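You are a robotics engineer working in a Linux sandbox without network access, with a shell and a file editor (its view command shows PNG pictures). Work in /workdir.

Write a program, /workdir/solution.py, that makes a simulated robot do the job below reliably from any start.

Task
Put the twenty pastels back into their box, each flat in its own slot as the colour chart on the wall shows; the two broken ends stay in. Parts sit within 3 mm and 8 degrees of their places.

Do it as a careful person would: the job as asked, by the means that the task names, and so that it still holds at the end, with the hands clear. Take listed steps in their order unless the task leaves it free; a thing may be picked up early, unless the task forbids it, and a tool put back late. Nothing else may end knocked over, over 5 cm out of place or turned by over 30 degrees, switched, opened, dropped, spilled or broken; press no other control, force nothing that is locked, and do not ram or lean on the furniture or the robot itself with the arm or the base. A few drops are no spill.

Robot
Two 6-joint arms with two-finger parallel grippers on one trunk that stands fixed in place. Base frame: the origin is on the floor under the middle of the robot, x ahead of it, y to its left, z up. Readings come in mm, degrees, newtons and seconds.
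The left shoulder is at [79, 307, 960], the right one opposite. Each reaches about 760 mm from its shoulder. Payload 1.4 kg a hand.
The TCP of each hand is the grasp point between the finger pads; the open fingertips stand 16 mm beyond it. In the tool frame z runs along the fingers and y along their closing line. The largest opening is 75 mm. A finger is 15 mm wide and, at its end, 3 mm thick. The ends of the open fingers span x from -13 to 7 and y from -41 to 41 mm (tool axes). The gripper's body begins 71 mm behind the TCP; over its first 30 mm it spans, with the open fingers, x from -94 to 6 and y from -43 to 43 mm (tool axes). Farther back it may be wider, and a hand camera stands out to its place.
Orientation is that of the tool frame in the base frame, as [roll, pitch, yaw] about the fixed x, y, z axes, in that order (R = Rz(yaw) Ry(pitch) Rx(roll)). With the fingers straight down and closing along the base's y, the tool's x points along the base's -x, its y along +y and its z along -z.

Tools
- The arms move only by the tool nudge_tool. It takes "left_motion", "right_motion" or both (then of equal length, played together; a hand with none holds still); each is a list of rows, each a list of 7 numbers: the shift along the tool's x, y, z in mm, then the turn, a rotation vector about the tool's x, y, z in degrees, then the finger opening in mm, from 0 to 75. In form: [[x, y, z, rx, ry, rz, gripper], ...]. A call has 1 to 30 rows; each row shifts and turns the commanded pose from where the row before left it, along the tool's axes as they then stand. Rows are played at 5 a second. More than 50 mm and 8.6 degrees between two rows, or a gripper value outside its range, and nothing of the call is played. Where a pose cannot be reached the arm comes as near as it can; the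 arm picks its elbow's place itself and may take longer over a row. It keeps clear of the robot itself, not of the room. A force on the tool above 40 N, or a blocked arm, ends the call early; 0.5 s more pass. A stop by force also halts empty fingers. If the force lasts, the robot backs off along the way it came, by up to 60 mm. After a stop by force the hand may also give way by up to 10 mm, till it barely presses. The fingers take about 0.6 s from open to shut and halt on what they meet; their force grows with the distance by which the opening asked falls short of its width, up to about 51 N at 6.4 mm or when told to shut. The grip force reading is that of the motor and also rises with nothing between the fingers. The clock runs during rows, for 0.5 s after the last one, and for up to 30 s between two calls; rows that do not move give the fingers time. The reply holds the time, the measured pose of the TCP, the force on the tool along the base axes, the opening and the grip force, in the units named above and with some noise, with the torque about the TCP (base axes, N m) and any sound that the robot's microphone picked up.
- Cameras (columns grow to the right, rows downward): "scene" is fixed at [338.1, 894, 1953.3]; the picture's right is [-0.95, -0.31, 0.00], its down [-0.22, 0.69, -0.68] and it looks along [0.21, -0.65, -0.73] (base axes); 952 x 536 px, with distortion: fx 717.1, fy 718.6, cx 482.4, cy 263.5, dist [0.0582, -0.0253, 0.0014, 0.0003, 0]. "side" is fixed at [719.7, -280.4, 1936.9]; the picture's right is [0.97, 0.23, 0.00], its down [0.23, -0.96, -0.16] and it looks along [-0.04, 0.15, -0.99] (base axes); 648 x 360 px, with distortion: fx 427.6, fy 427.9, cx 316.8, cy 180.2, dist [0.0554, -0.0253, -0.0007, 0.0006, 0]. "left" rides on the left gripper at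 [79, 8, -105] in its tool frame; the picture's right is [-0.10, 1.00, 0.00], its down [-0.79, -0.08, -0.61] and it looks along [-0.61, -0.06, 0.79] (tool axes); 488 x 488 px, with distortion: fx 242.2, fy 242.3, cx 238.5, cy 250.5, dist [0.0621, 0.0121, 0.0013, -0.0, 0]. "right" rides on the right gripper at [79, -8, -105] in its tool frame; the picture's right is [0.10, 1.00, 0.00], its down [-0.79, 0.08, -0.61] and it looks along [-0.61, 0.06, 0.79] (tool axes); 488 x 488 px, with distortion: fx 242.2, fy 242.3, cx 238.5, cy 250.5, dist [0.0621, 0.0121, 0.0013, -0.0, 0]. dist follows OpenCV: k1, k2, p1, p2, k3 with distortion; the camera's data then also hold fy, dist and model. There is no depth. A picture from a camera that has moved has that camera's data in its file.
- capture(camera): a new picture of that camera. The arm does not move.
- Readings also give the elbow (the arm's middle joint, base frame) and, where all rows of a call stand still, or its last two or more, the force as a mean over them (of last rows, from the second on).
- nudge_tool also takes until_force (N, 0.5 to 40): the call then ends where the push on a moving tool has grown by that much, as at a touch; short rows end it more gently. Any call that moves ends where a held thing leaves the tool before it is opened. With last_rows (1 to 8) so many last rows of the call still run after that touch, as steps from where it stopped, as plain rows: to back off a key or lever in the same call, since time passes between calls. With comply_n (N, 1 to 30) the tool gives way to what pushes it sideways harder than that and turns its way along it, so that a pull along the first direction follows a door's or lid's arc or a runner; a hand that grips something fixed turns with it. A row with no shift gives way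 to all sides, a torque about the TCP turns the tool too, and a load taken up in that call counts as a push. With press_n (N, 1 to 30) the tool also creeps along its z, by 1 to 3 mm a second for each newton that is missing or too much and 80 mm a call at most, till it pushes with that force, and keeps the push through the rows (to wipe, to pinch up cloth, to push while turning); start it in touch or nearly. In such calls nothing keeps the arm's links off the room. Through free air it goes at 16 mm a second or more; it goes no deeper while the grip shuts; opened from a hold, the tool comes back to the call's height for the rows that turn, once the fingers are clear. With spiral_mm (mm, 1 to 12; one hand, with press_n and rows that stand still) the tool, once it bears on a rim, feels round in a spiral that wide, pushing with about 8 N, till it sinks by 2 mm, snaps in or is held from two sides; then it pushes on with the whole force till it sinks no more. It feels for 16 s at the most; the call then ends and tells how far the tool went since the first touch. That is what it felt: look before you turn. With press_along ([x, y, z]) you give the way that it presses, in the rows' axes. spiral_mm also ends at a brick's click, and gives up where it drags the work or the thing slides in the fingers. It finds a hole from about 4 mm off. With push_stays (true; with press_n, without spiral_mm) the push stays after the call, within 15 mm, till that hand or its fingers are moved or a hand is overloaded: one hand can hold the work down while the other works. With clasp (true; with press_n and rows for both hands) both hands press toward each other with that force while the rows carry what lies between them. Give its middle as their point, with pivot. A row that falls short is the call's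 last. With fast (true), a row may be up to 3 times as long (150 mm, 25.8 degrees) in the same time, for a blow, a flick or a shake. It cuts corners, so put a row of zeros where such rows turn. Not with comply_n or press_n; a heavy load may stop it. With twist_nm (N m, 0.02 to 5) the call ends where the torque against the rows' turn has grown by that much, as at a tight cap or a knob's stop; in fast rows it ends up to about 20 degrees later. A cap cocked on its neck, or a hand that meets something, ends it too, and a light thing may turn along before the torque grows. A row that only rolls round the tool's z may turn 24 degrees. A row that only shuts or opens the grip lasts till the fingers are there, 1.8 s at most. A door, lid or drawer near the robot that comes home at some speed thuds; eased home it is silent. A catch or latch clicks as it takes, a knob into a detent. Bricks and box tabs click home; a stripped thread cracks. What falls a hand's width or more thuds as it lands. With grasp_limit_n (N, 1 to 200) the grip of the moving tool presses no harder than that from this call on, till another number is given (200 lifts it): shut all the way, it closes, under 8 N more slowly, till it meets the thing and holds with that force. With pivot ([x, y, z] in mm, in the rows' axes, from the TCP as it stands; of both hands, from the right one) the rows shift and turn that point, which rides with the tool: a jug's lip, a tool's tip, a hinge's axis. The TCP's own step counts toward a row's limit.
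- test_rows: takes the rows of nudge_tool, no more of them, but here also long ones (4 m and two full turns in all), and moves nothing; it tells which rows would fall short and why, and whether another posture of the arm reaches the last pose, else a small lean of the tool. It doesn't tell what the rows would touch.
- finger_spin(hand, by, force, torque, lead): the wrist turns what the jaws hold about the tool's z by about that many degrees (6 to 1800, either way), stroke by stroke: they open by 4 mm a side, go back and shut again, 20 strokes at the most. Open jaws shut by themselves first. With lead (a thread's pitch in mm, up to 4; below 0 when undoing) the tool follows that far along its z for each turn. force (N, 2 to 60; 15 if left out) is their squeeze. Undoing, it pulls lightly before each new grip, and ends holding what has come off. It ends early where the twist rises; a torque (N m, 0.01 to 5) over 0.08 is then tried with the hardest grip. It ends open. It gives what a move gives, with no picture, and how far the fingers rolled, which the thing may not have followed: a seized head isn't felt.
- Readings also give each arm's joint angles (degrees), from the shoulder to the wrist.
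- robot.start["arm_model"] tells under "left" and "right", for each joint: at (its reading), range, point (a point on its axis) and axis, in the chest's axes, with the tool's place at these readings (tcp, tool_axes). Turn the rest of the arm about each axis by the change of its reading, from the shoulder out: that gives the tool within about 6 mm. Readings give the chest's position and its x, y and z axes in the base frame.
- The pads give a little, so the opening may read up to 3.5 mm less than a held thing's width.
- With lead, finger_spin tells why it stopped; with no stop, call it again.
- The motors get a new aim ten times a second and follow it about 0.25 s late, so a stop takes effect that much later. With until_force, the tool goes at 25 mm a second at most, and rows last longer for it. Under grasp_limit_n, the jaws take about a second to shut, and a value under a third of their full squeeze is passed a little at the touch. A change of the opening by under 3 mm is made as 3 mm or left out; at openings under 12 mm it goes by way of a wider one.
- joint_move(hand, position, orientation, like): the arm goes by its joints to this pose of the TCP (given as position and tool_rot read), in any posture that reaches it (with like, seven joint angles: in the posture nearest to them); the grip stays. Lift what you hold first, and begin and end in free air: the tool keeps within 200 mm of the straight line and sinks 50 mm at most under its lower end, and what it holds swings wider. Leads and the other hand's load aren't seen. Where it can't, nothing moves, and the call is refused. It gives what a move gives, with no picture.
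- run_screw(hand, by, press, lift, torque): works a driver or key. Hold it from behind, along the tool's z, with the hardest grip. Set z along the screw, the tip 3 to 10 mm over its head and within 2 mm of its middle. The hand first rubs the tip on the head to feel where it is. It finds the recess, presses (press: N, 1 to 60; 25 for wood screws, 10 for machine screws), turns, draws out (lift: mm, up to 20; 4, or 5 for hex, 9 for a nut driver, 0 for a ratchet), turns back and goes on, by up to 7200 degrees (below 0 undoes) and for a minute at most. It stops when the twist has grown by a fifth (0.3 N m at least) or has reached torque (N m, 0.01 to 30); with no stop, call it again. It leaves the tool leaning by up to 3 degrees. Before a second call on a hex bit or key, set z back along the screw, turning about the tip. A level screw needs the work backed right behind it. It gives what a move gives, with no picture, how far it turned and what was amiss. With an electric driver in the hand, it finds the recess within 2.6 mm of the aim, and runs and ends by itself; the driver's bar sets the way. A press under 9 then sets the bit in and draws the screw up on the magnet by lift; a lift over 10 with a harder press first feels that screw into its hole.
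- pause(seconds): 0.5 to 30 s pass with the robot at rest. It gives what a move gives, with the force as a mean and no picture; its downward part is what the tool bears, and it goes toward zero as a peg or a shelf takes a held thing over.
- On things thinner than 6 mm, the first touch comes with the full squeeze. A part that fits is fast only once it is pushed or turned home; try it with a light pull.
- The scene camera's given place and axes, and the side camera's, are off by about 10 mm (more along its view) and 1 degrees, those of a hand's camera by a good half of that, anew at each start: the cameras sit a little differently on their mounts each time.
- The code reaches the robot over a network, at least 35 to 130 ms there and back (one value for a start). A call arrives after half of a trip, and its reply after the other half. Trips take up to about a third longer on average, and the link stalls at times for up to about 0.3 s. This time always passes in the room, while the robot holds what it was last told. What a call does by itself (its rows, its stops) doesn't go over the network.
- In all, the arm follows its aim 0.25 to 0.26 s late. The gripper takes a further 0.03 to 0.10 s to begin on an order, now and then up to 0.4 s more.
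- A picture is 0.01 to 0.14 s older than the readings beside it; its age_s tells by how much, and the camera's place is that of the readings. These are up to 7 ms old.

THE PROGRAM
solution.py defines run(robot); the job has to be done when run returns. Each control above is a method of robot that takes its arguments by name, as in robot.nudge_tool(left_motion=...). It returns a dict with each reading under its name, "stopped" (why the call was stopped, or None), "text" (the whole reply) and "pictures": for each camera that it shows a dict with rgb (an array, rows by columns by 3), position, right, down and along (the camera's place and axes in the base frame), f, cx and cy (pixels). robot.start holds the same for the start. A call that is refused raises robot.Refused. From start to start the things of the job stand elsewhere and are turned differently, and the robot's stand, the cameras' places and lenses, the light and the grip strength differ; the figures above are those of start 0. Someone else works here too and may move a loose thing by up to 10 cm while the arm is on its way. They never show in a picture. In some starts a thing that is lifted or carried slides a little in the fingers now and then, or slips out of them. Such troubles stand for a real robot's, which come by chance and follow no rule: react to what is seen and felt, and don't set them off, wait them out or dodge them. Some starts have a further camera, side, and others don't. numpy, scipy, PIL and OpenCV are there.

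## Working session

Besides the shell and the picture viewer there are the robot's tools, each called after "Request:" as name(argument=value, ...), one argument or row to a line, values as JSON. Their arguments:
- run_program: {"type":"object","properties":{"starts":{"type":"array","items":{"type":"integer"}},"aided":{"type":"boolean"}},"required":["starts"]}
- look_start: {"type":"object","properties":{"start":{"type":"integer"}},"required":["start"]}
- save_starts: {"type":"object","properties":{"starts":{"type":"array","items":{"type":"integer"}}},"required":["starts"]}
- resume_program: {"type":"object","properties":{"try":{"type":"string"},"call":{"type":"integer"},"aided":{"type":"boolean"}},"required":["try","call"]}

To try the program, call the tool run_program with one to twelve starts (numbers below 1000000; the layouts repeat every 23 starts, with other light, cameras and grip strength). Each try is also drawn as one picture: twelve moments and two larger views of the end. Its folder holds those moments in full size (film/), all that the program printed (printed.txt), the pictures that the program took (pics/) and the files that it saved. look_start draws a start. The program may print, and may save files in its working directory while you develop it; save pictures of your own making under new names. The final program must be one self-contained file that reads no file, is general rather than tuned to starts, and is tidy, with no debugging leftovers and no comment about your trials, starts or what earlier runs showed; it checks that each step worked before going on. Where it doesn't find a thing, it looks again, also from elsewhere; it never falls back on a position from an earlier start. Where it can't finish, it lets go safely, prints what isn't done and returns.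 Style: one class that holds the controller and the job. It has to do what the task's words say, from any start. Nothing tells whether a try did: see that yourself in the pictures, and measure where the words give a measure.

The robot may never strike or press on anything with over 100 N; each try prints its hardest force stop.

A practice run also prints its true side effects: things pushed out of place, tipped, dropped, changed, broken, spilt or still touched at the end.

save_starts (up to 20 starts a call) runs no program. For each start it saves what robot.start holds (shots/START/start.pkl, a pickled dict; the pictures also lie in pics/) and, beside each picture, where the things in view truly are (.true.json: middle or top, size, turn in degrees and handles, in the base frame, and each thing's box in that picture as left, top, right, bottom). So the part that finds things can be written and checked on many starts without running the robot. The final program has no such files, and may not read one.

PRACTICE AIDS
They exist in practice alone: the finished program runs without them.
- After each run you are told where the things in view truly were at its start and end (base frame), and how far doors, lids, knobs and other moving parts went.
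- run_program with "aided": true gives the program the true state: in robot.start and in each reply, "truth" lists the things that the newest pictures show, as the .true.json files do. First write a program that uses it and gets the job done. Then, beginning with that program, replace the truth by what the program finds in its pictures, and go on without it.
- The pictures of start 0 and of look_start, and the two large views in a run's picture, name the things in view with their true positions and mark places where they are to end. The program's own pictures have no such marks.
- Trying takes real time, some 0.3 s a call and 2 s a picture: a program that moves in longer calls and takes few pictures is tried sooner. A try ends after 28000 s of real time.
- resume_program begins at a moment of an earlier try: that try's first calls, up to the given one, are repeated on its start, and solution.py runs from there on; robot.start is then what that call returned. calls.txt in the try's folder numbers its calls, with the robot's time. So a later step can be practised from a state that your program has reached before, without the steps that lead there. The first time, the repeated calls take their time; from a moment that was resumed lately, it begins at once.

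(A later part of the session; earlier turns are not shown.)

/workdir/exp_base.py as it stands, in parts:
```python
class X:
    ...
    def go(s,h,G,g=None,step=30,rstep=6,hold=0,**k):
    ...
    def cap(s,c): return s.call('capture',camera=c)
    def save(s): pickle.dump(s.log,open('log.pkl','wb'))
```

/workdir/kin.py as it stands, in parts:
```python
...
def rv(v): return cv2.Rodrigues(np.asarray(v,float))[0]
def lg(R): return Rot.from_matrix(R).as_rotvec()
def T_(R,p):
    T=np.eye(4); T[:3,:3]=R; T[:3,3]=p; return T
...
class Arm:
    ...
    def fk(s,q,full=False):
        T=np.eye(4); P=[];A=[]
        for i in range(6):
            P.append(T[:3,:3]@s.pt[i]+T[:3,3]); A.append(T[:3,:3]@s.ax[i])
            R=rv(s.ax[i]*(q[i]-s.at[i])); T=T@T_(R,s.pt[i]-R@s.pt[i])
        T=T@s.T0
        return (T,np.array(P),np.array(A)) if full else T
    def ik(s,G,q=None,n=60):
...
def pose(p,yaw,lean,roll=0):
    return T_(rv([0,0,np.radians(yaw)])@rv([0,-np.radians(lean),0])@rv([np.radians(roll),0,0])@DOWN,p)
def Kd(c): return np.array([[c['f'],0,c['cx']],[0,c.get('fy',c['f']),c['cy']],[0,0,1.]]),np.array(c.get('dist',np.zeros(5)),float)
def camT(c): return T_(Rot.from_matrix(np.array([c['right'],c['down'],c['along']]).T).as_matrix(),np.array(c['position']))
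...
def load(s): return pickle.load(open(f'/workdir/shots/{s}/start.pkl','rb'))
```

View /workdir/v/a.png

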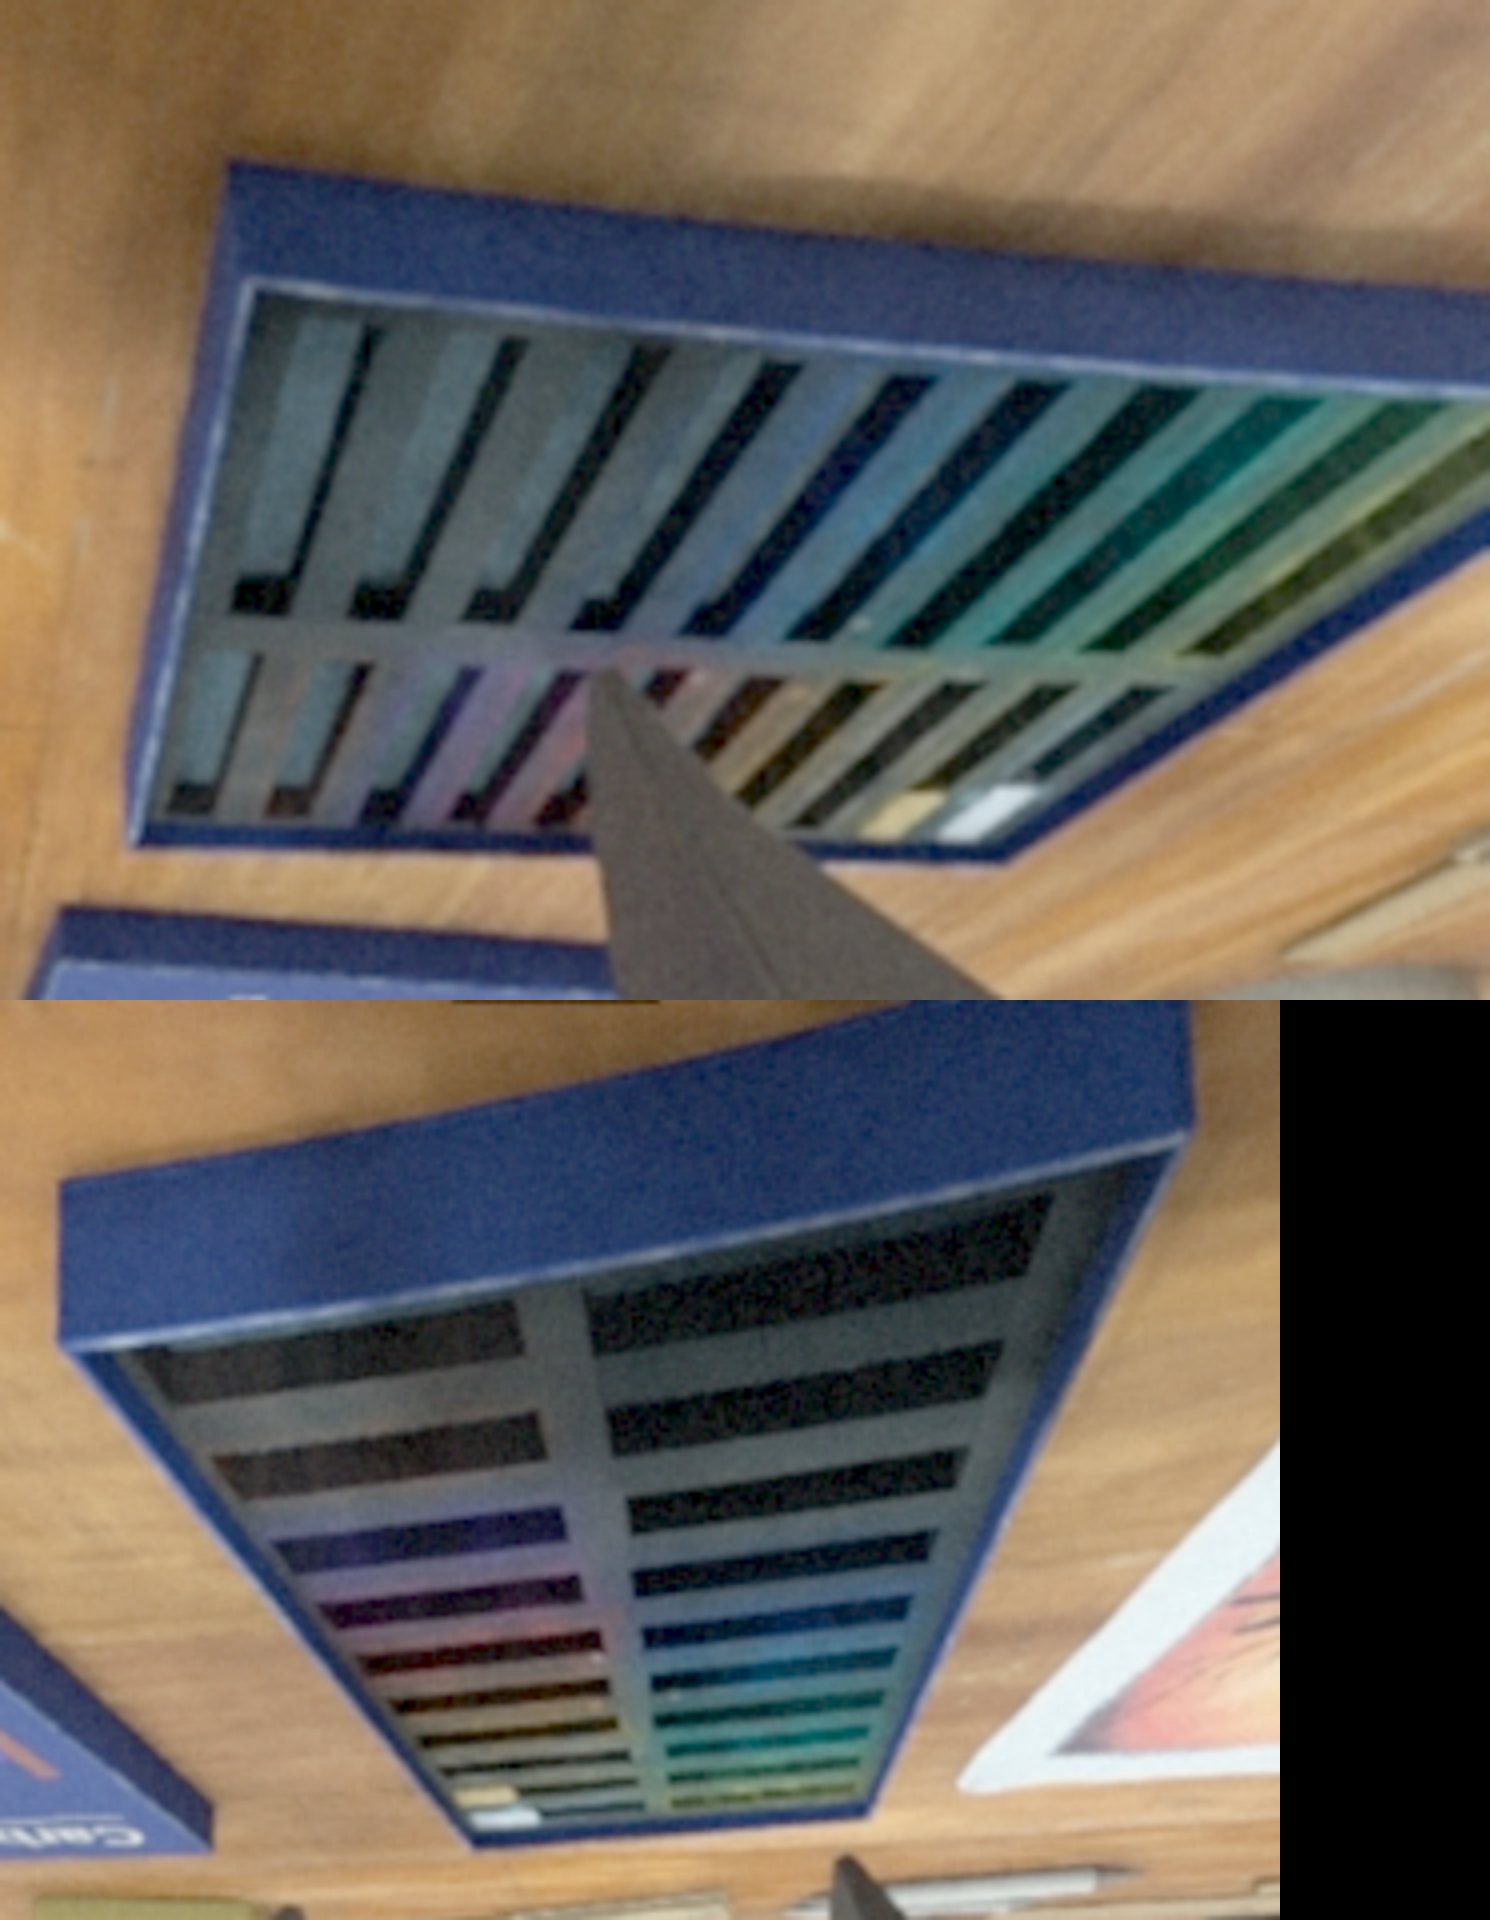

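```bash
cd /workdir; cat > e2.py <<'E'

def run(robot):
    import time
    x=X(robot)
    try:
        x.go('right',pose([300,-330,970],0,0))
        h='left'; A=x.arm[h]
        x.go(h,pose([450,200,850],-20,10),hold=3)
        q,_=A.ik(x.C[h])
        for d,n in ((.3,14),(-.3,20),(.15,24)):
            for i in range(n):
                q=q+np.radians(d)*np.array([1,1,1,1,1,1]); x.go(h,A.fk(q))
        x.go(h,x.C[h],hold=5); x.go(h,x.C[h],hold=10)
        rng=np.random.default_rng(0); n=0
        while n<34:
            p=[rng.uniform(330,560),rng.uniform(-30,350),rng.uniform(820,930)]
            az=np.degrees(np.arctan2(p[1]-300,p[0]-60))
            G=pose(p,az+rng.uniform(-100,100),rng.uniform(-15,20))
            if n>=24: G=pose([rng.uniform(480,560),rng.uniform(20,110),rng.uniform(820,900)],rng.uniform(-120,10),rng.uniform(-10,20))
            qq,e=A.ik(G)
            if e>1 or qq[2]<np.radians(40) or np.any(np.abs(qq-A.rng.T)<0.08): continue
            n+=1
            q0,_=A.ik(x.C[h]); 
            for t in (.33,.66): x.go(h,A.fk(q0+(qq-q0)*t))
            x.go(h,G,hold=4); x.cap(h)
        x.go(h,pose([555,40,850],-25,25),0,hold=3); x.cap(h); x.cap('side')
        x.go(h,pose([555,40,765],-25,25),step=8,hold=3); x.cap(h); x.cap('scene')
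        x.go(h,pose([485,75,765],-25,25),step=5,hold=3); x.cap(h); x.cap('side')
        x.go(h,pose([485,75,880],-25,15),75,step=15,hold=3); x.cap(h); x.cap('scene')
        print(time.process_time())
    finally: x.save()
E
cat kin.py exp_base.py e2.py > solution.py
```

```text
(no output)
```

Request:
run_program(
  starts=[17],
  aided=true,
)

```text
start 17: the program ran to its end; ended at 260 s after 210 calls; force stops 0; side effects: pastel box was pushed out of place; pastel box is still touched; foam rib is still touched; foam rib is still touched; picture: runs/004_start17/film.png
truly, at the start (base frame, mm): black pastel middle [475.0, 64.0, 765.0], turned 114.0 degrees; dark grey pastel middle [384.0, 128.0, 765.0], turned 55.0 degrees; umber pastel middle [397.0, 53.0, 765.0], turned 69.0 degrees; navy blue pastel middle [490.0, -64.0, 765.0], turned 89.0 degrees; royal blue pastel middle [449.0, -76.0, 765.0], turned -103.0 degrees; sky blue pastel middle [494.0, 336.0, 765.0], turned 166.0 degrees; dark green pastel middle [357.0, 273.0, 765.0], turned -112.0 degrees; teal pastel middle [451.0, -164.0, 765.0], turned -54.0 degrees; light green pastel middle [350.0, -259.0, 765.0], turned -31.0 degrees; yellow pastel middle [408.0, 340.0, 765.0], turned 120.0 degrees; dark brown pastel middle [434.0, 127.0, 765.0], turned -87.0 degrees; sienna pastel middle [477.0, -282.0, 765.0], turned -97.0 degrees; violet pastel middle [298.0, 13.0, 765.0], turned -29.0 degrees; magenta pastel middle [299.0, 227.0, 765.0], turned -39.0 degrees; red pastel middle [385.0, -179.0, 765.0], turned 155.0 degrees; dark orange pastel middle [322.0, 358.0, 765.0], turned -158.0 degrees
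truly, at the end (base frame, mm): black pastel middle [467.0, 64.0, 765.0], turned 88.0 degrees; dark grey pastel middle [384.0, 128.0, 765.0], turned 55.0 degrees; umber pastel middle [397.0, 53.0, 765.0], turned 69.0 degrees; navy blue pastel middle [490.0, -64.0, 765.0], turned 89.0 degrees; royal blue pastel middle [449.0, -76.0, 765.0], turned -103.0 degrees; sky blue pastel middle [494.0, 336.0, 765.0], turned 166.0 degrees; dark green pastel middle [357.0, 273.0, 765.0], turned -112.0 degrees; teal pastel middle [451.0, -164.0, 765.0], turned -54.0 degrees; light green pastel middle [350.0, -259.0, 765.0], turned -31.0 degrees; yellow pastel middle [408.0, 340.0, 765.0], turned 120.0 degrees; dark brown pastel middle [434.0, 127.0, 765.0], turned -87.0 degrees; sienna pastel middle [477.0, -282.0, 765.0], turned -97.0 degrees; violet pastel middle [298.0, 13.0, 765.0], turned -29.0 degrees; red pastel middle [385.0, -179.0, 765.0], turned 155.0 degrees; dark orange pastel middle [322.0, 358.0, 765.0], turned -158.0 degrees; light orange pastel middle [312.0, -174.0, 765.0], turned -50.0 degrees
 w 74.9 0.0 None []
176 left t 220.2 cmd [526.9  91.2 872.2] err [ -3.1   5.  -19.1] [1.3 1.7 2.3] F [-0.6, 0.9, -3.2] w 74.9 0.2 None []
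177 left t 222.0 cmd [520.3  87.8 893.1] err [ -3.4   4.8 -14.3] [1.1 1.7 1. ] F [-3.1, 1.9, -3.5] w 74.9 0.0 None []
179 left t 223.2 cmd [506.9  86.8 887.6] err [ 3.1 -1.2 -9.7] [-0.2  0.4 -1.4] F [10.0, -4.5, 0.2] w 74.9 0.0 None []
180 left t 224.3 cmd [493.9  85.6 882.4] err [  2.9  -1.2 -10.7] [-0.   0.8 -1.1] F [10.8, -5.0, 0.5] w 74.9 0.2 None []
181 left t 226.1 cmd [481.   84.2 877.3] err [ -1.3   0.9 -11.4] [ 0.4  1.4 -0.7] F [10.6, -5.3, 1.1] w 74.9 0.1 None []
183 left t 227.7 cmd [484.   99.4 860.7] err [-4.5  0.8 -6.6] [0.1 1.8 2.4] F [8.3, -4.1, 0.0] w 74.9 0.1 None []
184 left t 229.3 cmd [490.6 106.6 844.6] err [-3.5  0.9 -3.4] [-0.2  1.4  2.3] F [6.9, -2.8, 1.2] w 74.9 0.0 None []
185 left t 231.6 cmd [496.2 104.4 827.6] err [-1.9  2.5 -2.6] [-0.1  1.1  1.2] F [7.3, -3.1, -0.2] w 74.9 0.0 None []
187 left t 232.6 cmd [499.6  93.3 829. ] err [0.3 3.9 4.3] [ 0.1 -0.7  0.2] F [-6.3, 5.3, -0.1] w 74.9 0.1 None []
188 left t 233.3 cmd [502.1  82.5 830.3] err [3.8 4.  8.9] [-0.1 -1.8 -0.7] F [-8.7, 5.1, -1.2] w 74.9 0.0 None []
189 left t 234.9 cmd [503.7  71.7 831.4] err [1.9 4.  8.9] [ 0.1 -0.9 -0.8] F [-10.1, 7.1, -1.0] w 74.9 0.1 None []
191 left t 236.6 cmd [495.4  85.1 846.5] err [-4.3 -1.8 -9. ] [ 0.8  1.5 -2.4] F [7.8, -5.8, 0.1] w 74.9 0.0 None []
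192 left t 238.2 cmd [486.1  89.2 860.2] err [ -4.7  -0.6 -10.3] [ 0.7  2.  -2.9] F [7.0, -5.0, -0.7] w 74.9 0.1 None []
193 left t 240.6 cmd [480.5  84.9 874.1] err [ -5.6  -2.7 -10.2] [ 0.5  1.9 -1.3] F [9.7, -6.0, 0.7] w 74.9 0.1 None []
195 left t 242.1 cmd [485.8  95.6 856.7] err [-2.2 -2.2  5.1] [-1.  -0.4  1.4] F [-9.6, 3.8, -1.7] w 74.9 0.2 None []
196 left t 243.4 cmd [493.4 102.3 839.8] err [-0.2  0.2  5.9] [-1.1 -0.4  2.1] F [-10.1, 5.7, -0.9] w 74.9 0.1 None []
197 left t 245.6 cmd [501.9 104.4 822. ] err [-0.9  1.   5.9] [-0.9 -0.4  0.7] F [-10.0, 6.3, 0.7] w 74.9 0.1 None []
199 left t 249.4 cmd [555.  40. 850.] err [ -7.5  -1.  -14.8] [ 0.7  2.3 -1.3] F [8.7, -4.8, -0.2] w 0.0 40.7 None []
202 left t 252.8 cmd [555.  40. 765.] err [ 0.7 -5.  20.2] [-0.7 -0.7 -1.2] F [-1.0, 0.5, 3.6] w 0.0 40.6 None []
205 left t 257.3 cmd [485.  75. 765.] err [ 20.2 -13.4  15.5] [-2.5 -4.3 -1. ] F [5.7, -3.1, 1.7] w 0.0 41.2 None []
208 left t 260.2 cmd [485.  75. 880.] err [-6.2  1.3 -7. ] [ 0.6  1.  -0.9] F [-4.2, 2.4, -3.0] w 47.4 0.1 None []
1.644359782
```

```bash
cd /workdir
python3 -c "
from PIL import Image
import pickle,numpy as np
L=pickle.load(open('runs/004_start17/log.pkl','rb'))
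P=[list(r['pictures'].values())[0]['rgb'] for n,k,r in L if n=='capture']
M=Image.new('RGB',(488*4,488+536))
for i,j in enumerate((-8,-6,-4,-2)): M.paste(Image.fromarray(P[j]),(488*i,0))
M.paste(Image.fromarray(P[-5]),(0,488));M.paste(Image.fromarray(P[-1]),(960,488))
M.save('v/a.png')"
```

```text
(no output)
```

View /workdir/v/a.png

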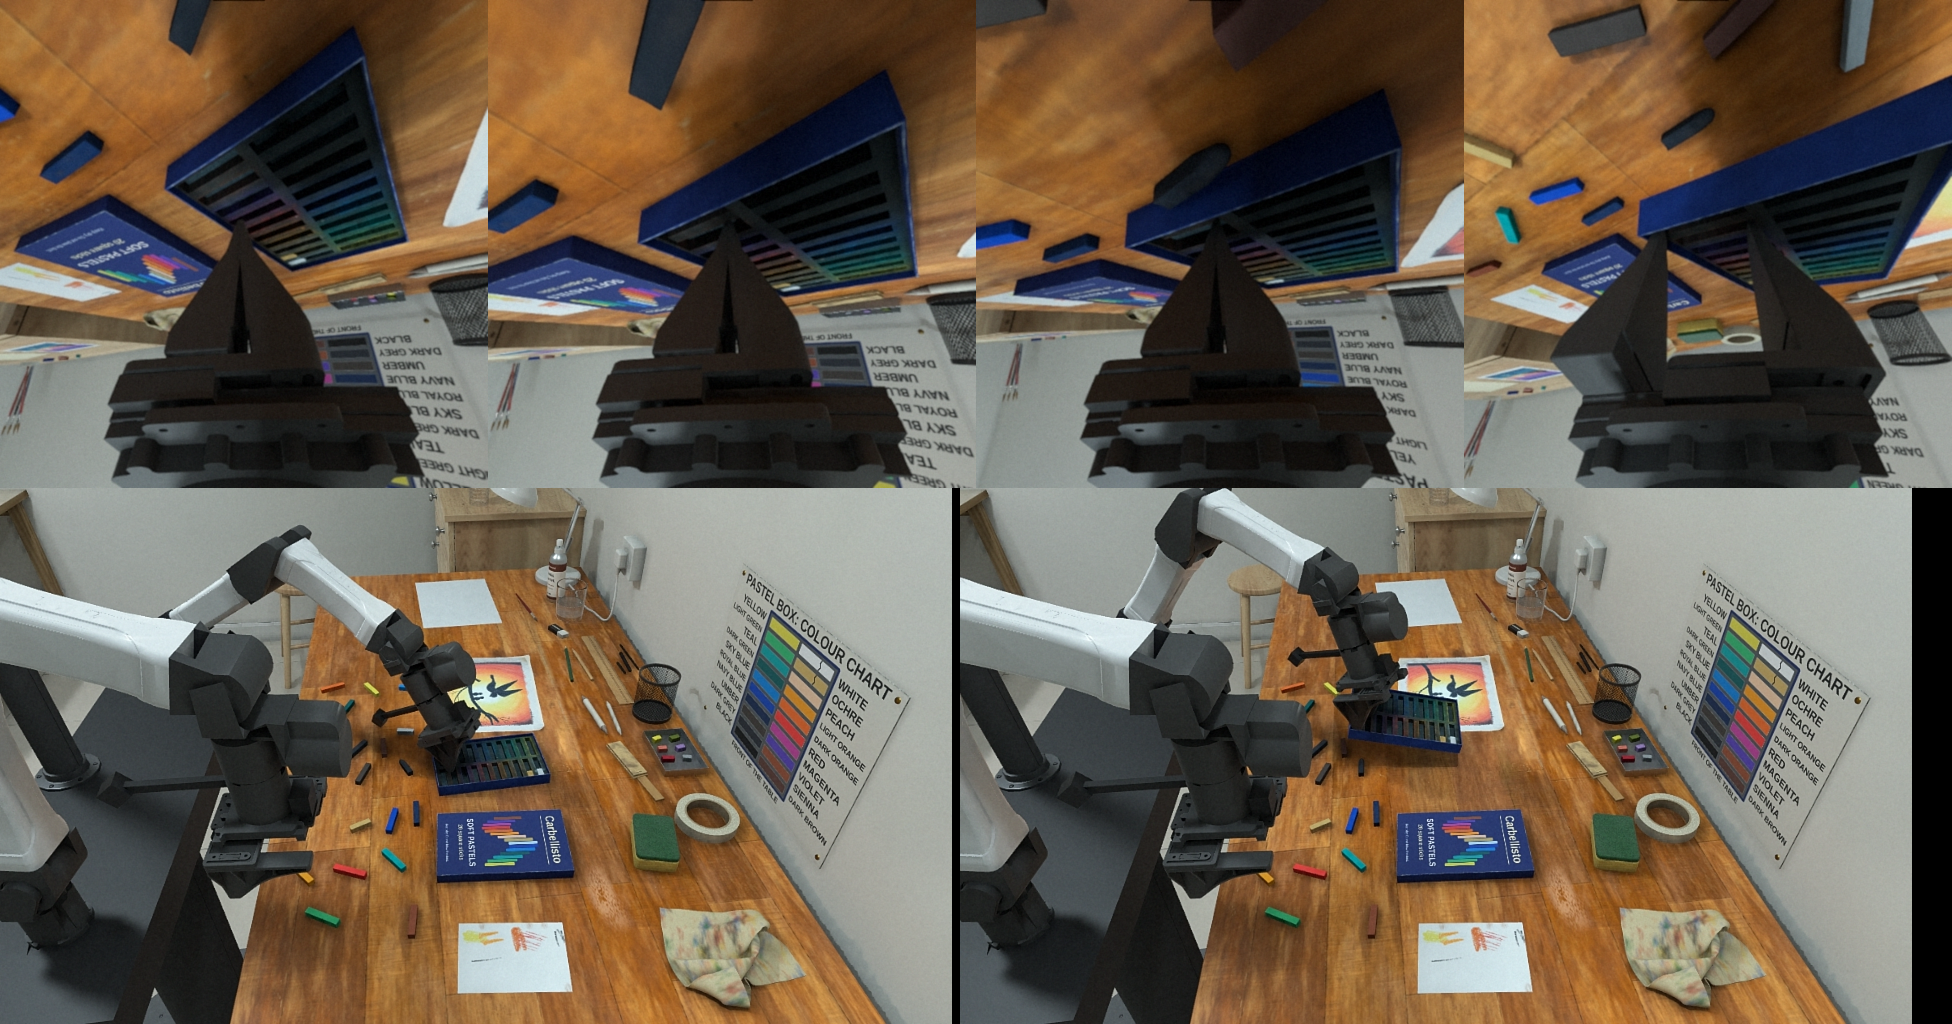

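```bash
cd /workdir; cat > t3.py <<'E'
from kin import *
np.set_printoptions(suppress=True,linewidth=200,precision=2,formatter={'float':lambda x:f'{x:6.2f}'})
L=pickle.load(open('runs/004_start17/log.pkl','rb'))
st=L[0][2]; h='left'; A=Arm(st,h)
q0=None
for i,(n,k,r) in enumerate(L[:63]):
    if n=='nudge_tool' and 'left_motion' in k:
        q=np.radians(r[h+'_joint angles'])[J]
        M=T_(Rot.from_euler('xyz',r[h+'_tool_rot'],degrees=True).as_matrix(),r[h+'_position'])
        qm,_=A.ik(M,q); qc,e=A.ik(k['C'][h],q)
        if q0 is None: q0=qc
        print(i,'%5.2f'%np.degrees(qc-q0)[0],np.degrees(qm-q0),'lag',np.degrees(qm-qc))
E
python3 t3.py; python3 -c "import matplotlib" ; python3 -c "import numba"; which gcc g++
```

```text
2  0.00 [  0.53  -0.97   0.07   0.54   0.74   0.92] lag [  0.53  -0.97   0.07   0.54   0.74   0.92]
3  0.30 [  0.54  -0.94   0.05   0.43   0.71   0.84] lag [  0.24  -1.24  -0.25   0.13   0.41   0.54]
4  0.60 [  0.71  -0.76   0.05   0.45   0.74   0.90] lag [  0.11  -1.36  -0.55  -0.15   0.14   0.30]
5  0.90 [  0.80  -0.44   0.31   0.37   0.78   0.88] lag [ -0.10  -1.34  -0.59  -0.53  -0.12  -0.02]
6  1.20 [  0.84   0.02   0.35   0.57   0.84   0.91] lag [ -0.36  -1.18  -0.85  -0.63  -0.36  -0.29]
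7  1.50 [  1.09   0.32   0.72   0.69   1.01   0.96] lag [ -0.41  -1.18  -0.78  -0.81  -0.49  -0.54]
8  1.80 [  1.15   0.60   1.15   1.08   1.11   1.10] lag [ -0.65  -1.20  -0.65  -0.72  -0.69  -0.70]
9  2.10 [  1.86   0.79   1.63   1.18   1.60   1.40] lag [ -0.24  -1.31  -0.47  -0.92  -0.50  -0.70]
10  2.40 [  2.04   1.26   1.84   1.70   1.71   1.68] lag [ -0.36  -1.14  -0.56  -0.70  -0.69  -0.72]
11  2.70 [  2.33   1.44   2.04   2.00   2.19   2.16] lag [ -0.37  -1.26  -0.66  -0.70  -0.51  -0.54]
12  3.00 [  2.47   1.54   2.76   2.17   2.46   2.29] lag [ -0.53  -1.46  -0.24  -0.83  -0.54  -0.71]
13  3.30 [  2.70   1.87   2.96   2.64   2.72   2.52] lag [ -0.60  -1.43  -0.34  -0.66  -0.58  -0.78]
14  3.60 [  3.21   2.23   3.00   3.13   3.07   2.73] lag [ -0.39  -1.37  -0.60  -0.47  -0.53  -0.87]
15  3.90 [  3.60   2.31   3.64   3.22   3.41   3.32] lag [ -0.30  -1.59  -0.26  -0.68  -0.49  -0.58]
16  4.20 [  3.84   2.72   3.89   3.36   3.74   3.66] lag [ -0.36  -1.48  -0.31  -0.84  -0.46  -0.54]
17  3.90 [  3.81   2.79   3.81   3.47   3.74   3.73] lag [ -0.09  -1.11  -0.09  -0.43  -0.16  -0.17]
18  3.60 [  3.65   2.76   3.84   3.38   3.64   3.67] lag [  0.05  -0.83   0.23  -0.22   0.04   0.07]
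19  3.30 [  3.54   2.78   3.81   3.39   3.64   3.65] lag [  0.24  -0.52   0.50   0.09   0.34   0.35]
20  3.00 [  3.52   2.81   3.73   3.44   3.64   3.73] lag [  0.52  -0.19   0.73   0.44   0.64   0.73]
21  2.70 [  3.23   2.80   3.74   3.33   3.44   3.65] lag [  0.53   0.10   1.04   0.63   0.74   0.95]
22  2.40 [  3.04   2.76   3.21   3.30   3.12   3.25] lag [  0.64   0.36   0.81   0.90   0.72   0.85]
23  2.10 [  2.52   2.79   2.79   3.18   2.89   2.74] lag [  0.42   0.69   0.69   1.08   0.79   0.64]
24  1.80 [  2.21   2.76   2.83   2.50   2.45   2.43] lag [  0.41   0.96   1.03   0.70   0.65   0.63]
25  1.50 [  1.83   2.74   2.31   2.43   2.21   2.25] lag [  0.33   1.24   0.81   0.94   0.71   0.75]
26  1.20 [  1.53   2.42   2.31   1.67   1.74   2.05] lag [  0.33   1.22   1.11   0.47   0.54   0.85]
27  0.90 [  1.31   2.23   1.96   1.61   1.66   1.44] lag [  0.41   1.33   1.06   0.71   0.76   0.54]
28  0.60 [  0.90   2.18   1.31   1.75   1.12   1.44] lag [  0.30   1.58   0.71   1.15   0.52   0.84]
29  0.30 [  0.63   1.73   1.31   1.20   0.91   1.07] lag [  0.33   1.43   1.01   0.90   0.61   0.77]
30  0.00 [  0.45   1.47   1.10   0.98   0.83   0.80] lag [  0.45   1.47   1.10   0.98   0.83   0.80]
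31 -0.30 [  0.13   1.29   0.80   0.59   0.31   0.39] lag [  0.43   1.59   1.10   0.89   0.61   0.69]
32 -0.60 [ -0.10   1.11   0.28   0.52   0.08  -0.02] lag [  0.50   1.71   0.88   1.12   0.68   0.58]
33 -0.90 [ -0.49   0.47   0.06  -0.12  -0.08  -0.10] lag [  0.41   1.37   0.96   0.78   0.82   0.80]
34 -1.20 [ -0.86   0.44  -0.45  -0.14  -0.53  -0.65] lag [  0.34   1.64   0.75   1.06   0.67   0.55]
35 -1.50 [ -1.12   0.09  -0.55  -0.45  -0.86  -0.89] lag [  0.38   1.59   0.95   1.05   0.64   0.61]
36 -1.80 [ -1.37  -0.16  -0.80  -0.62  -1.19  -1.12] lag [  0.43   1.65   1.00   1.18   0.61   0.68]
37 -1.65 [ -1.38  -0.33  -0.85  -1.10  -1.19  -1.21] lag [  0.27   1.32   0.80   0.55   0.46   0.44]
38 -1.50 [ -1.37  -0.52  -0.95  -1.11  -1.22  -1.19] lag [  0.13   0.98   0.55   0.39   0.28   0.31]
39 -1.35 [ -1.37  -0.52  -0.97  -1.09  -1.22  -1.19] lag [ -0.02   0.83   0.38   0.26   0.13   0.16]
40 -1.20 [ -1.23  -0.49  -0.99  -1.11  -1.12  -1.16] lag [ -0.03   0.71   0.21   0.09   0.08   0.04]
41 -1.05 [ -1.22  -0.51  -0.97  -1.12  -1.11  -1.14] lag [ -0.17   0.55   0.08  -0.07  -0.06  -0.09]
42 -0.90 [ -1.15  -0.54  -0.89  -1.16  -1.12  -1.18] lag [ -0.25   0.36   0.01  -0.26  -0.22  -0.28]
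43 -0.75 [ -1.06  -0.51  -0.94  -1.06  -0.99  -1.09] lag [ -0.31   0.24  -0.19  -0.30  -0.24  -0.33]
44 -0.60 [ -0.98  -0.57  -0.85  -1.09  -0.99  -1.11] lag [ -0.38   0.04  -0.25  -0.49  -0.40  -0.50]
45 -0.45 [ -0.89  -0.62  -0.75  -1.15  -0.95  -0.92] lag [ -0.44  -0.17  -0.30  -0.70  -0.50  -0.47]
46 -0.30 [ -0.76  -0.47  -0.96  -0.88  -0.92  -0.89] lag [ -0.46  -0.17  -0.66  -0.58  -0.62  -0.59]
47 -0.15 [ -0.54  -0.50  -0.90  -0.55  -0.52  -0.59] lag [ -0.39  -0.35  -0.75  -0.40  -0.37  -0.44]
48  0.00 [ -0.55  -0.56  -0.57  -0.53  -0.49  -0.60] lag [ -0.55  -0.56  -0.57  -0.52  -0.49  -0.60]
49  0.15 [ -0.19  -0.46  -0.67  -0.45  -0.29  -0.65] lag [ -0.34  -0.61  -0.82  -0.60  -0.44  -0.80]
50  0.30 [ -0.17  -0.50  -0.42  -0.36  -0.31  -0.44] lag [ -0.47  -0.80  -0.72  -0.66  -0.61  -0.74]
51  0.45 [  0.16  -0.53  -0.03  -0.25   0.12  -0.03] lag [ -0.29  -0.98  -0.48  -0.70  -0.33  -0.48]
52  0.60 [  0.11  -0.49   0.21  -0.03   0.07   0.01] lag [ -0.49  -1.09  -0.39  -0.63  -0.53  -0.59]
53  0.75 [  0.38  -0.46   0.14   0.19   0.30   0.08] lag [ -0.37  -1.21  -0.61  -0.56  -0.45  -0.67]
54  0.90 [  0.51  -0.12   0.30   0.47   0.50   0.20] lag [ -0.39  -1.02  -0.60  -0.42  -0.40  -0.70]
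55  1.05 [  0.56  -0.02   0.65   0.52   0.56   0.34] lag [ -0.49  -1.07  -0.40  -0.53  -0.49  -0.71]
56  1.20 [  0.74  -0.02   1.02   0.64   0.85   0.60] lag [ -0.46  -1.22  -0.18  -0.56  -0.35  -0.60]
57  1.35 [  0.80   0.07   1.00   0.86   0.88   0.66] lag [ -0.55  -1.28  -0.35  -0.49  -0.47  -0.69]
58  1.50 [  1.05   0.11   1.16   1.06   1.02   0.71] lag [ -0.45  -1.39  -0.34  -0.44  -0.48  -0.79]
59  1.65 [  1.18   0.48   1.15   1.29   1.21   1.03] lag [ -0.47  -1.17  -0.50  -0.36  -0.44  -0.62]
60  1.80 [  1.53   0.74   1.15   1.61   1.37   1.17] lag [ -0.27  -1.06  -0.65  -0.19  -0.43  -0.63]
61  1.80 [  1.55   0.82   1.16   1.82   1.39   1.19] lag [ -0.25  -0.98  -0.64   0.02  -0.41  -0.61]
62  1.80 [  1.57   0.81   1.24   1.76   1.40   1.21] lag [ -0.23  -0.99  -0.56  -0.04  -0.40  -0.59]Traceback (most recent call last):
  File "<string>", line 1, in <module>
    import matplotlib
ModuleNotFoundError: No module named 'matplotlib'
Traceback (most recent call last):
  File "<string>", line 1, in <module>
    import numba
ModuleNotFoundError: No module named 'numba'
which: no gcc in (/usr/local/sbin:/usr/local/bin:/usr/sbin:/usr/bin:/sbin:/bin)
which: no g++ in (/usr/local/sbin:/usr/local/bin:/usr/sbin:/usr/bin:/sbin:/bin)
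```

```bash
cd /workdir; cat > sfm.py <<'E'
from kin import *
from PIL import Image
import sys,time
from scipy.optimize import least_squares
from scipy.sparse import lil_matrix
np.set_printoptions(suppress=True,linewidth=200,precision=2,formatter={'float':lambda x:f'{x:6.2f}'})
def views(path,h):
    L=pickle.load(open(path,'rb')); V=[]; st=L[0][2]; A=Arm(st,h); last=st; C=None
    for n,k,r in L:
        if h+'_position' in r: last=r; C=k.get('C',{}).get(h)
        if n=='capture' and h in r['pictures']:
            M=T_(Rot.from_euler('xyz',last[h+'_tool_rot'],degrees=True).as_matrix(),last[h+'_position'])
            q,_=A.ik(M,np.radians(last[h+'_joint angles'])[J]); qc,_=A.ik(C,q)
            V.append(dict(c=r['pictures'][h],M=M,q=q,qc=qc,truth=r.get('truth'),w=last[h+'_gripper_width']))
    return st,A,V
def feats(v):
    c=v['c']; T=camT(c); res=0.8
    x0,x1,y0,y1=T[0,3]-260,T[0,3]+260,T[1,3]-260,T[1,3]+260
    xs=np.arange(x1,x0,-res); ys=np.arange(y1,y0,-res); X,Y=np.meshgrid(xs,ys,indexing='ij')
    P=np.c_[X.ravel(),Y.ravel(),np.full(X.size,760.)]; Q=(P-T[:3,3])@T[:3,:3]
    n=Q[:,:2]/np.maximum(Q[:,2:],1); r2=(n**2).sum(1,keepdims=True); d=c['dist']
    uv=(n*(1+d[0]*r2+d[1]*r2*r2)*c['f']+[c['cx'],c['cy']]).reshape(*X.shape,2).astype(np.float32)
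    im=cv2.remap(c['rgb'],uv[...,0],uv[...,1],cv2.INTER_CUBIC).astype(np.float32)
    ok=((im[...,0]>1.5*im[...,2])&(im[...,0]>60)&(uv[...,1]<340)).astype(np.uint8)
    g=np.log(im[...,:2].clip(0).sum(2)+10); okf=ok.astype(np.float32)
    bl=lambda s:cv2.GaussianBlur(g*okf,(0,0),s)/(cv2.GaussianBlur(okf,(0,0),s)+1e-3)
    hp=np.clip(128+(bl(0.8)-bl(8))*900*okf,0,255).astype(np.uint8)
    k,de=cv2.SIFT_create(1500,contrastThreshold=0.02,edgeThreshold=15).detectAndCompute(hp,cv2.erode(ok,np.ones((11,11))))
    p=np.array([a.pt for a in k]); W=np.c_[x1-p[:,1]*res,y1-p[:,0]*res,np.full(len(p),760.)]
    Q=(W-T[:3,3])@T[:3,:3]
    K,d=Kd(c); n=Q[:,:2]/Q[:,2:]
    v.update(W=W,de=de,n=n,hp=hp)
def hit(T,n,z=760):
    r=np.c_[n,np.ones(len(n))]@T[:3,:3].T
    return T[:3,3]+r*((z-T[2,3])/r[:,2])[:,None]
def upd(T,d): return T_(rv(d[3:])@T[:3,:3],T[:3,3]+d[:3])
if __name__=='__main__':
    st,A,V=views('runs/004_start17/log.pkl','left'); V=V[:34]
    V+=views('runs/003_start17/log.pkl','left')[2][:10]
    for v in V: feats(v)
    print([len(v['n']) for v in V])
    pairs=[]
    for i in range(len(V)):
        for j in range(i):
            a,b=V[i],V[j]
            mask=(np.linalg.norm(a['W'][:,None,:2]-b['W'][None,:,:2],axis=2)<60).astype(np.uint8)
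            m=[x[0] for x in cv2.BFMatcher().knnMatch(a['de'],b['de'],2,mask) if len(x)==2 and x[0].distance<0.8*x[1].distance]
            if len(m)<12: continue
            ia=np.array([x.queryIdx for x in m]); ib=np.array([x.trainIdx for x in m])
            H,inl=cv2.findHomography(a['W'][ia,:2],b['W'][ib,:2],cv2.RANSAC,1.5)
            if H is None or inl.sum()<12: continue
            inl=inl.ravel()>0; pairs.append((i,j,a['n'][ia[inl]],b['n'][ib[inl]]))
    print(len(pairs),[sum(len(p[2]) for p in pairs if i in p[:2]) for i in range(len(V))])
    T0=[camT(v['c']) for v in V]; N=len(V)
    def res(x):
        x=x.reshape(-1,6); T=[upd(t,d) for t,d in zip(T0,x)]; out=[]
        for i,j,a,b in pairs:
            Pa,Pb=hit(T[i],a),hit(T[j],b)
            s=0.5*(np.linalg.norm(Pa-T[i][:3,3],axis=1)+np.linalg.norm(Pb-T[j][:3,3],axis=1))
            out.append(((Pa-Pb)[:,:2]*242/s[:,None]).ravel())
        return np.r_[np.concatenate(out),(x*[.02,.02,.02,2,2,2]).ravel()]
    m=len(res(np.zeros(6*N))); S=lil_matrix((m,6*N)); k=0
    for i,j,a,b in pairs:
        S[k:k+2*len(a),6*i:6*i+6]=1; S[k:k+2*len(a),6*j:6*j+6]=1; k+=2*len(a)
    for i in range(6*N): S[k+i,i]=1
    from scipy.optimize._numdiff import approx_derivative
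    import scipy.sparse as sp
    x=np.zeros(6*N)
    for it in range(12):
        r=res(x); Jm=approx_derivative(res,x,method='2-point',sparsity=S); w=1/(1+(r/(0.7 if it>3 else 5))**2); w[k:]=1
        Hh=(Jm.T@sp.diags(w)@Jm).toarray(); x-=np.linalg.solve(Hh,Jm.T@(w*r))
    print('med',np.median(np.abs(res(x))))
    for v,t,d in zip(V,T0,x.reshape(-1,6)):
        v['T']=upd(t,d); v['cnt']=sum(len(p[2]) for p in pairs if V[p[0]] is v or V[p[1]] is v)
    Image.fromarray(np.hstack([V[i]['hp'] for i in (0,5,26)])).save('v/b.png')
    for v in V:
        for k in ('de','hp','W','n'): v.pop(k)
    pickle.dump(V,open('sfm17.pkl','wb'))
    for v in V: print(np.degrees(v['q']),v['T'][:3,3]-camT(v['c'])[:3,3],np.degrees(lg(v['T'][:3,:3]@camT(v['c'])[:3,:3].T)),v['cnt'])
E
time python3 sfm.py
```

```text
[1126, 1119, 1193, 1077, 1283, 1141, 1130, 1034, 1067, 1046, 1177, 1157, 1116, 1121, 1117, 1013, 1135, 1175, 1042, 1200, 1061, 961, 1133, 1115, 1074, 1099, 1188, 1067, 1134, 1127, 1099, 1045, 1142, 1020, 1166, 1117, 1077, 832, 471, 425, 230, 771, 1135, 1061]
719 [3179, 1725, 2766, 2746, 2269, 3401, 4043, 3875, 4269, 2619, 2016, 3751, 2531, 3048, 623, 4199, 4030, 2411, 1975, 3060, 3572, 2209, 1984, 3105, 2616, 3295, 4135, 2550, 3997, 3959, 3445, 2772, 3911, 2821, 4625, 4777, 3099, 1362, 573, 503, 83, 1648, 3195, 2794]
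med 0.24754377933099933
[ 28.81  51.22  63.68  65.71  77.40 -95.47] [ -0.38  -3.44   3.12] [ -1.70  -2.52  -1.17] 3179
[ 12.11  46.79  60.21  58.67  92.20   7.78] [  1.79   1.29  -1.77] [ -1.37  -3.36  -1.94] 1725
[  5.56  21.13 103.23  56.60  90.54 -34.41] [  2.06   2.06  -3.08] [ -1.37  -3.24  -1.43] 2766
[ 43.98  31.71  81.93  60.04  92.59  27.22] [ -1.94  -1.54  -3.48] [ -2.80  -2.32  -1.48] 2746
[ -9.58  24.13  87.83  62.63  94.33  34.47] [ -0.05   7.31  -0.76] [ -0.13  -4.02  -1.57] 2269
[ 20.05  54.59  56.01  66.26  92.48  40.99] [  0.25   3.15  -2.81] [ -1.71  -3.47  -1.38] 3401
[ 15.57  25.40  89.36  66.01  88.22  78.57] [ -3.63   2.47   2.08] [ -1.22  -3.84  -1.63] 4043
[ 29.82  57.18  40.36  82.95  90.15 -28.76] [  2.18  -2.92  -5.75] [ -2.43  -2.19  -1.25] 3875
[ 36.56  34.30  81.63  75.31  98.54 -42.79] [ -2.75  -2.81  -5.04] [ -2.60  -1.86  -0.84] 4269
[ 33.60  60.33  46.83  77.35  89.53  13.48] [ -1.31  -1.33  -6.78] [ -2.55  -2.61  -1.60] 2619
[ -7.80  36.27  83.18  61.86  92.32  85.28] [ -2.00   5.41   3.91] [ -0.03  -3.97  -1.61] 2016
[  8.20  26.05  84.48  69.52  91.62  84.52] [ -2.01   5.09   3.47] [ -0.77  -3.92  -1.20] 3751
[ 12.85  55.19  45.18  79.41  89.96  53.57] [  0.78   4.09  -2.47] [ -1.40  -3.70  -1.27] 2531
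[  9.64  41.80  61.54  75.51  80.35 -74.37] [  2.67  -2.02   2.53] [ -1.16  -2.86  -1.53] 3048
[ -2.59  50.18  65.39  58.68 107.83  72.68] [  0.42   4.52   3.69] [ -0.52  -3.72  -1.86] 623
[ 24.94  47.21  59.15  77.07  85.06  76.50] [ -3.17   2.43  -0.26] [ -1.73  -3.60  -1.33] 4199
[ 24.46  37.24  68.72  75.62  80.08 -89.40] [ -0.82  -5.44   3.25] [ -1.63  -2.47  -1.54] 4030
[-13.03  41.99  83.51  60.22  79.87  56.95] [ -2.04   7.41  -1.50] [  0.14  -4.42  -1.44] 2411
[  7.60  24.60 108.37  50.39  93.74 -65.31] [  1.32   1.85  -1.31] [ -1.49  -2.74  -1.02] 1975
[ -4.42  24.72  97.43  59.22  88.65  83.26] [ -2.89   5.32   3.21] [ -0.09  -4.14  -1.59] 3060
[ 20.49  35.34  72.60  72.01  90.13 -64.29] [ -0.26  -1.37   0.17] [ -1.86  -2.56  -1.14] 3572
[ 30.23  34.39  96.16  54.91  88.23  24.92] [ -0.09   1.45  -5.95] [ -2.37  -2.98  -1.20] 2209
[-13.14  50.32  67.73  66.86  79.47  61.89] [ -2.51   7.48  -0.92] [  0.27  -4.59  -1.38] 1984
[ 23.88  31.33  89.45  61.63 101.49  93.23] [ -2.28   0.86   3.22] [ -1.58  -3.10  -1.51] 3105
[ 23.06  50.68  59.66  64.26  74.90 -72.51] [  0.67  -4.97   1.88] [ -1.62  -2.77  -1.59] 2616
[ 26.47  53.18  51.54  71.81  71.50 -80.95] [  0.24  -3.45   2.90] [ -1.68  -2.75  -1.30] 3295
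[ 24.57  47.37  60.86  61.33  81.81 -33.47] [  1.59  -3.83  -1.51] [ -1.93  -2.70  -1.84] 4135
[ 23.23  59.76  46.74  59.27  87.76  -6.44] [  2.80  -2.55  -3.62] [ -1.89  -2.82  -2.01] 2550
[ 24.28  55.89  44.45  68.20  81.69 -31.88] [  3.61  -2.14  -3.02] [ -1.75  -2.63  -1.43] 3997
[ 27.38  54.13  50.78  68.25  88.39  -9.14] [  1.45  -0.72  -4.34] [ -2.18  -2.64  -1.46] 3959
[ 29.15  53.15  62.74  65.00  89.68 -89.03] [ -1.21  -3.34   0.76] [ -1.74  -2.04  -1.12] 3445
[ 30.93  57.92  49.95  71.25  87.53 -88.12] [ -1.57  -3.42   1.68] [ -1.76  -2.25  -1.28] 2772
[ 27.74  50.68  57.48  63.22  88.08  -7.95] [  0.67  -2.57  -3.68] [ -2.17  -2.64  -1.86] 3911
[ 29.25  59.82  49.92  70.57  91.94 -66.04] [ -0.85  -2.43  -1.82] [ -2.07  -2.15  -1.07] 2821
[ 16.34  19.16  88.85  64.05  92.43  17.59] [ -1.10   0.92  -0.97] [ -1.70  -3.19  -1.37] 4625
[ 26.94  33.59  73.04  60.62  96.30  25.46] [ -0.17   1.15  -1.14] [ -2.02  -3.09  -1.64] 4777
[ 31.19  42.37  67.92  53.17  99.68  29.21] [  0.42   0.22  -0.91] [ -2.04  -2.84  -1.72] 3099
[ 30.99  43.70  73.26  36.29 104.19  28.35] [  0.59  -1.30   1.31] [ -1.84  -2.83  -2.07] 1362
[ 30.55  46.01  75.14  22.27 108.32  24.72] [  0.93  -2.51   2.27] [ -1.47  -2.91  -2.18] 573
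[ 30.61  49.20  77.45  17.20 108.47  24.76] [  1.50  -2.00   2.36] [ -1.41  -2.72  -2.20] 503
[ 29.57  52.82  77.58  -1.28 113.05  18.45] [  1.82  -1.35   4.27] [ -1.01  -2.84  -2.47] 83
[ 26.56  49.42  74.40  27.81  88.57  -2.66] [  2.14  -2.81  -0.78] [ -1.52  -2.98  -1.92] 1648
[ 23.11  53.92  58.09  53.20  76.07 -44.51] [  1.88  -4.03   0.42] [ -1.61  -2.91  -1.67] 3195
[ 31.28  45.36  67.51  51.44  99.74  29.25] [  1.05  -0.13  -1.71] [ -1.96  -2.74  -1.71] 2794
real	1m37.933s
user	1m44.459s
sys	0m1.014s
```

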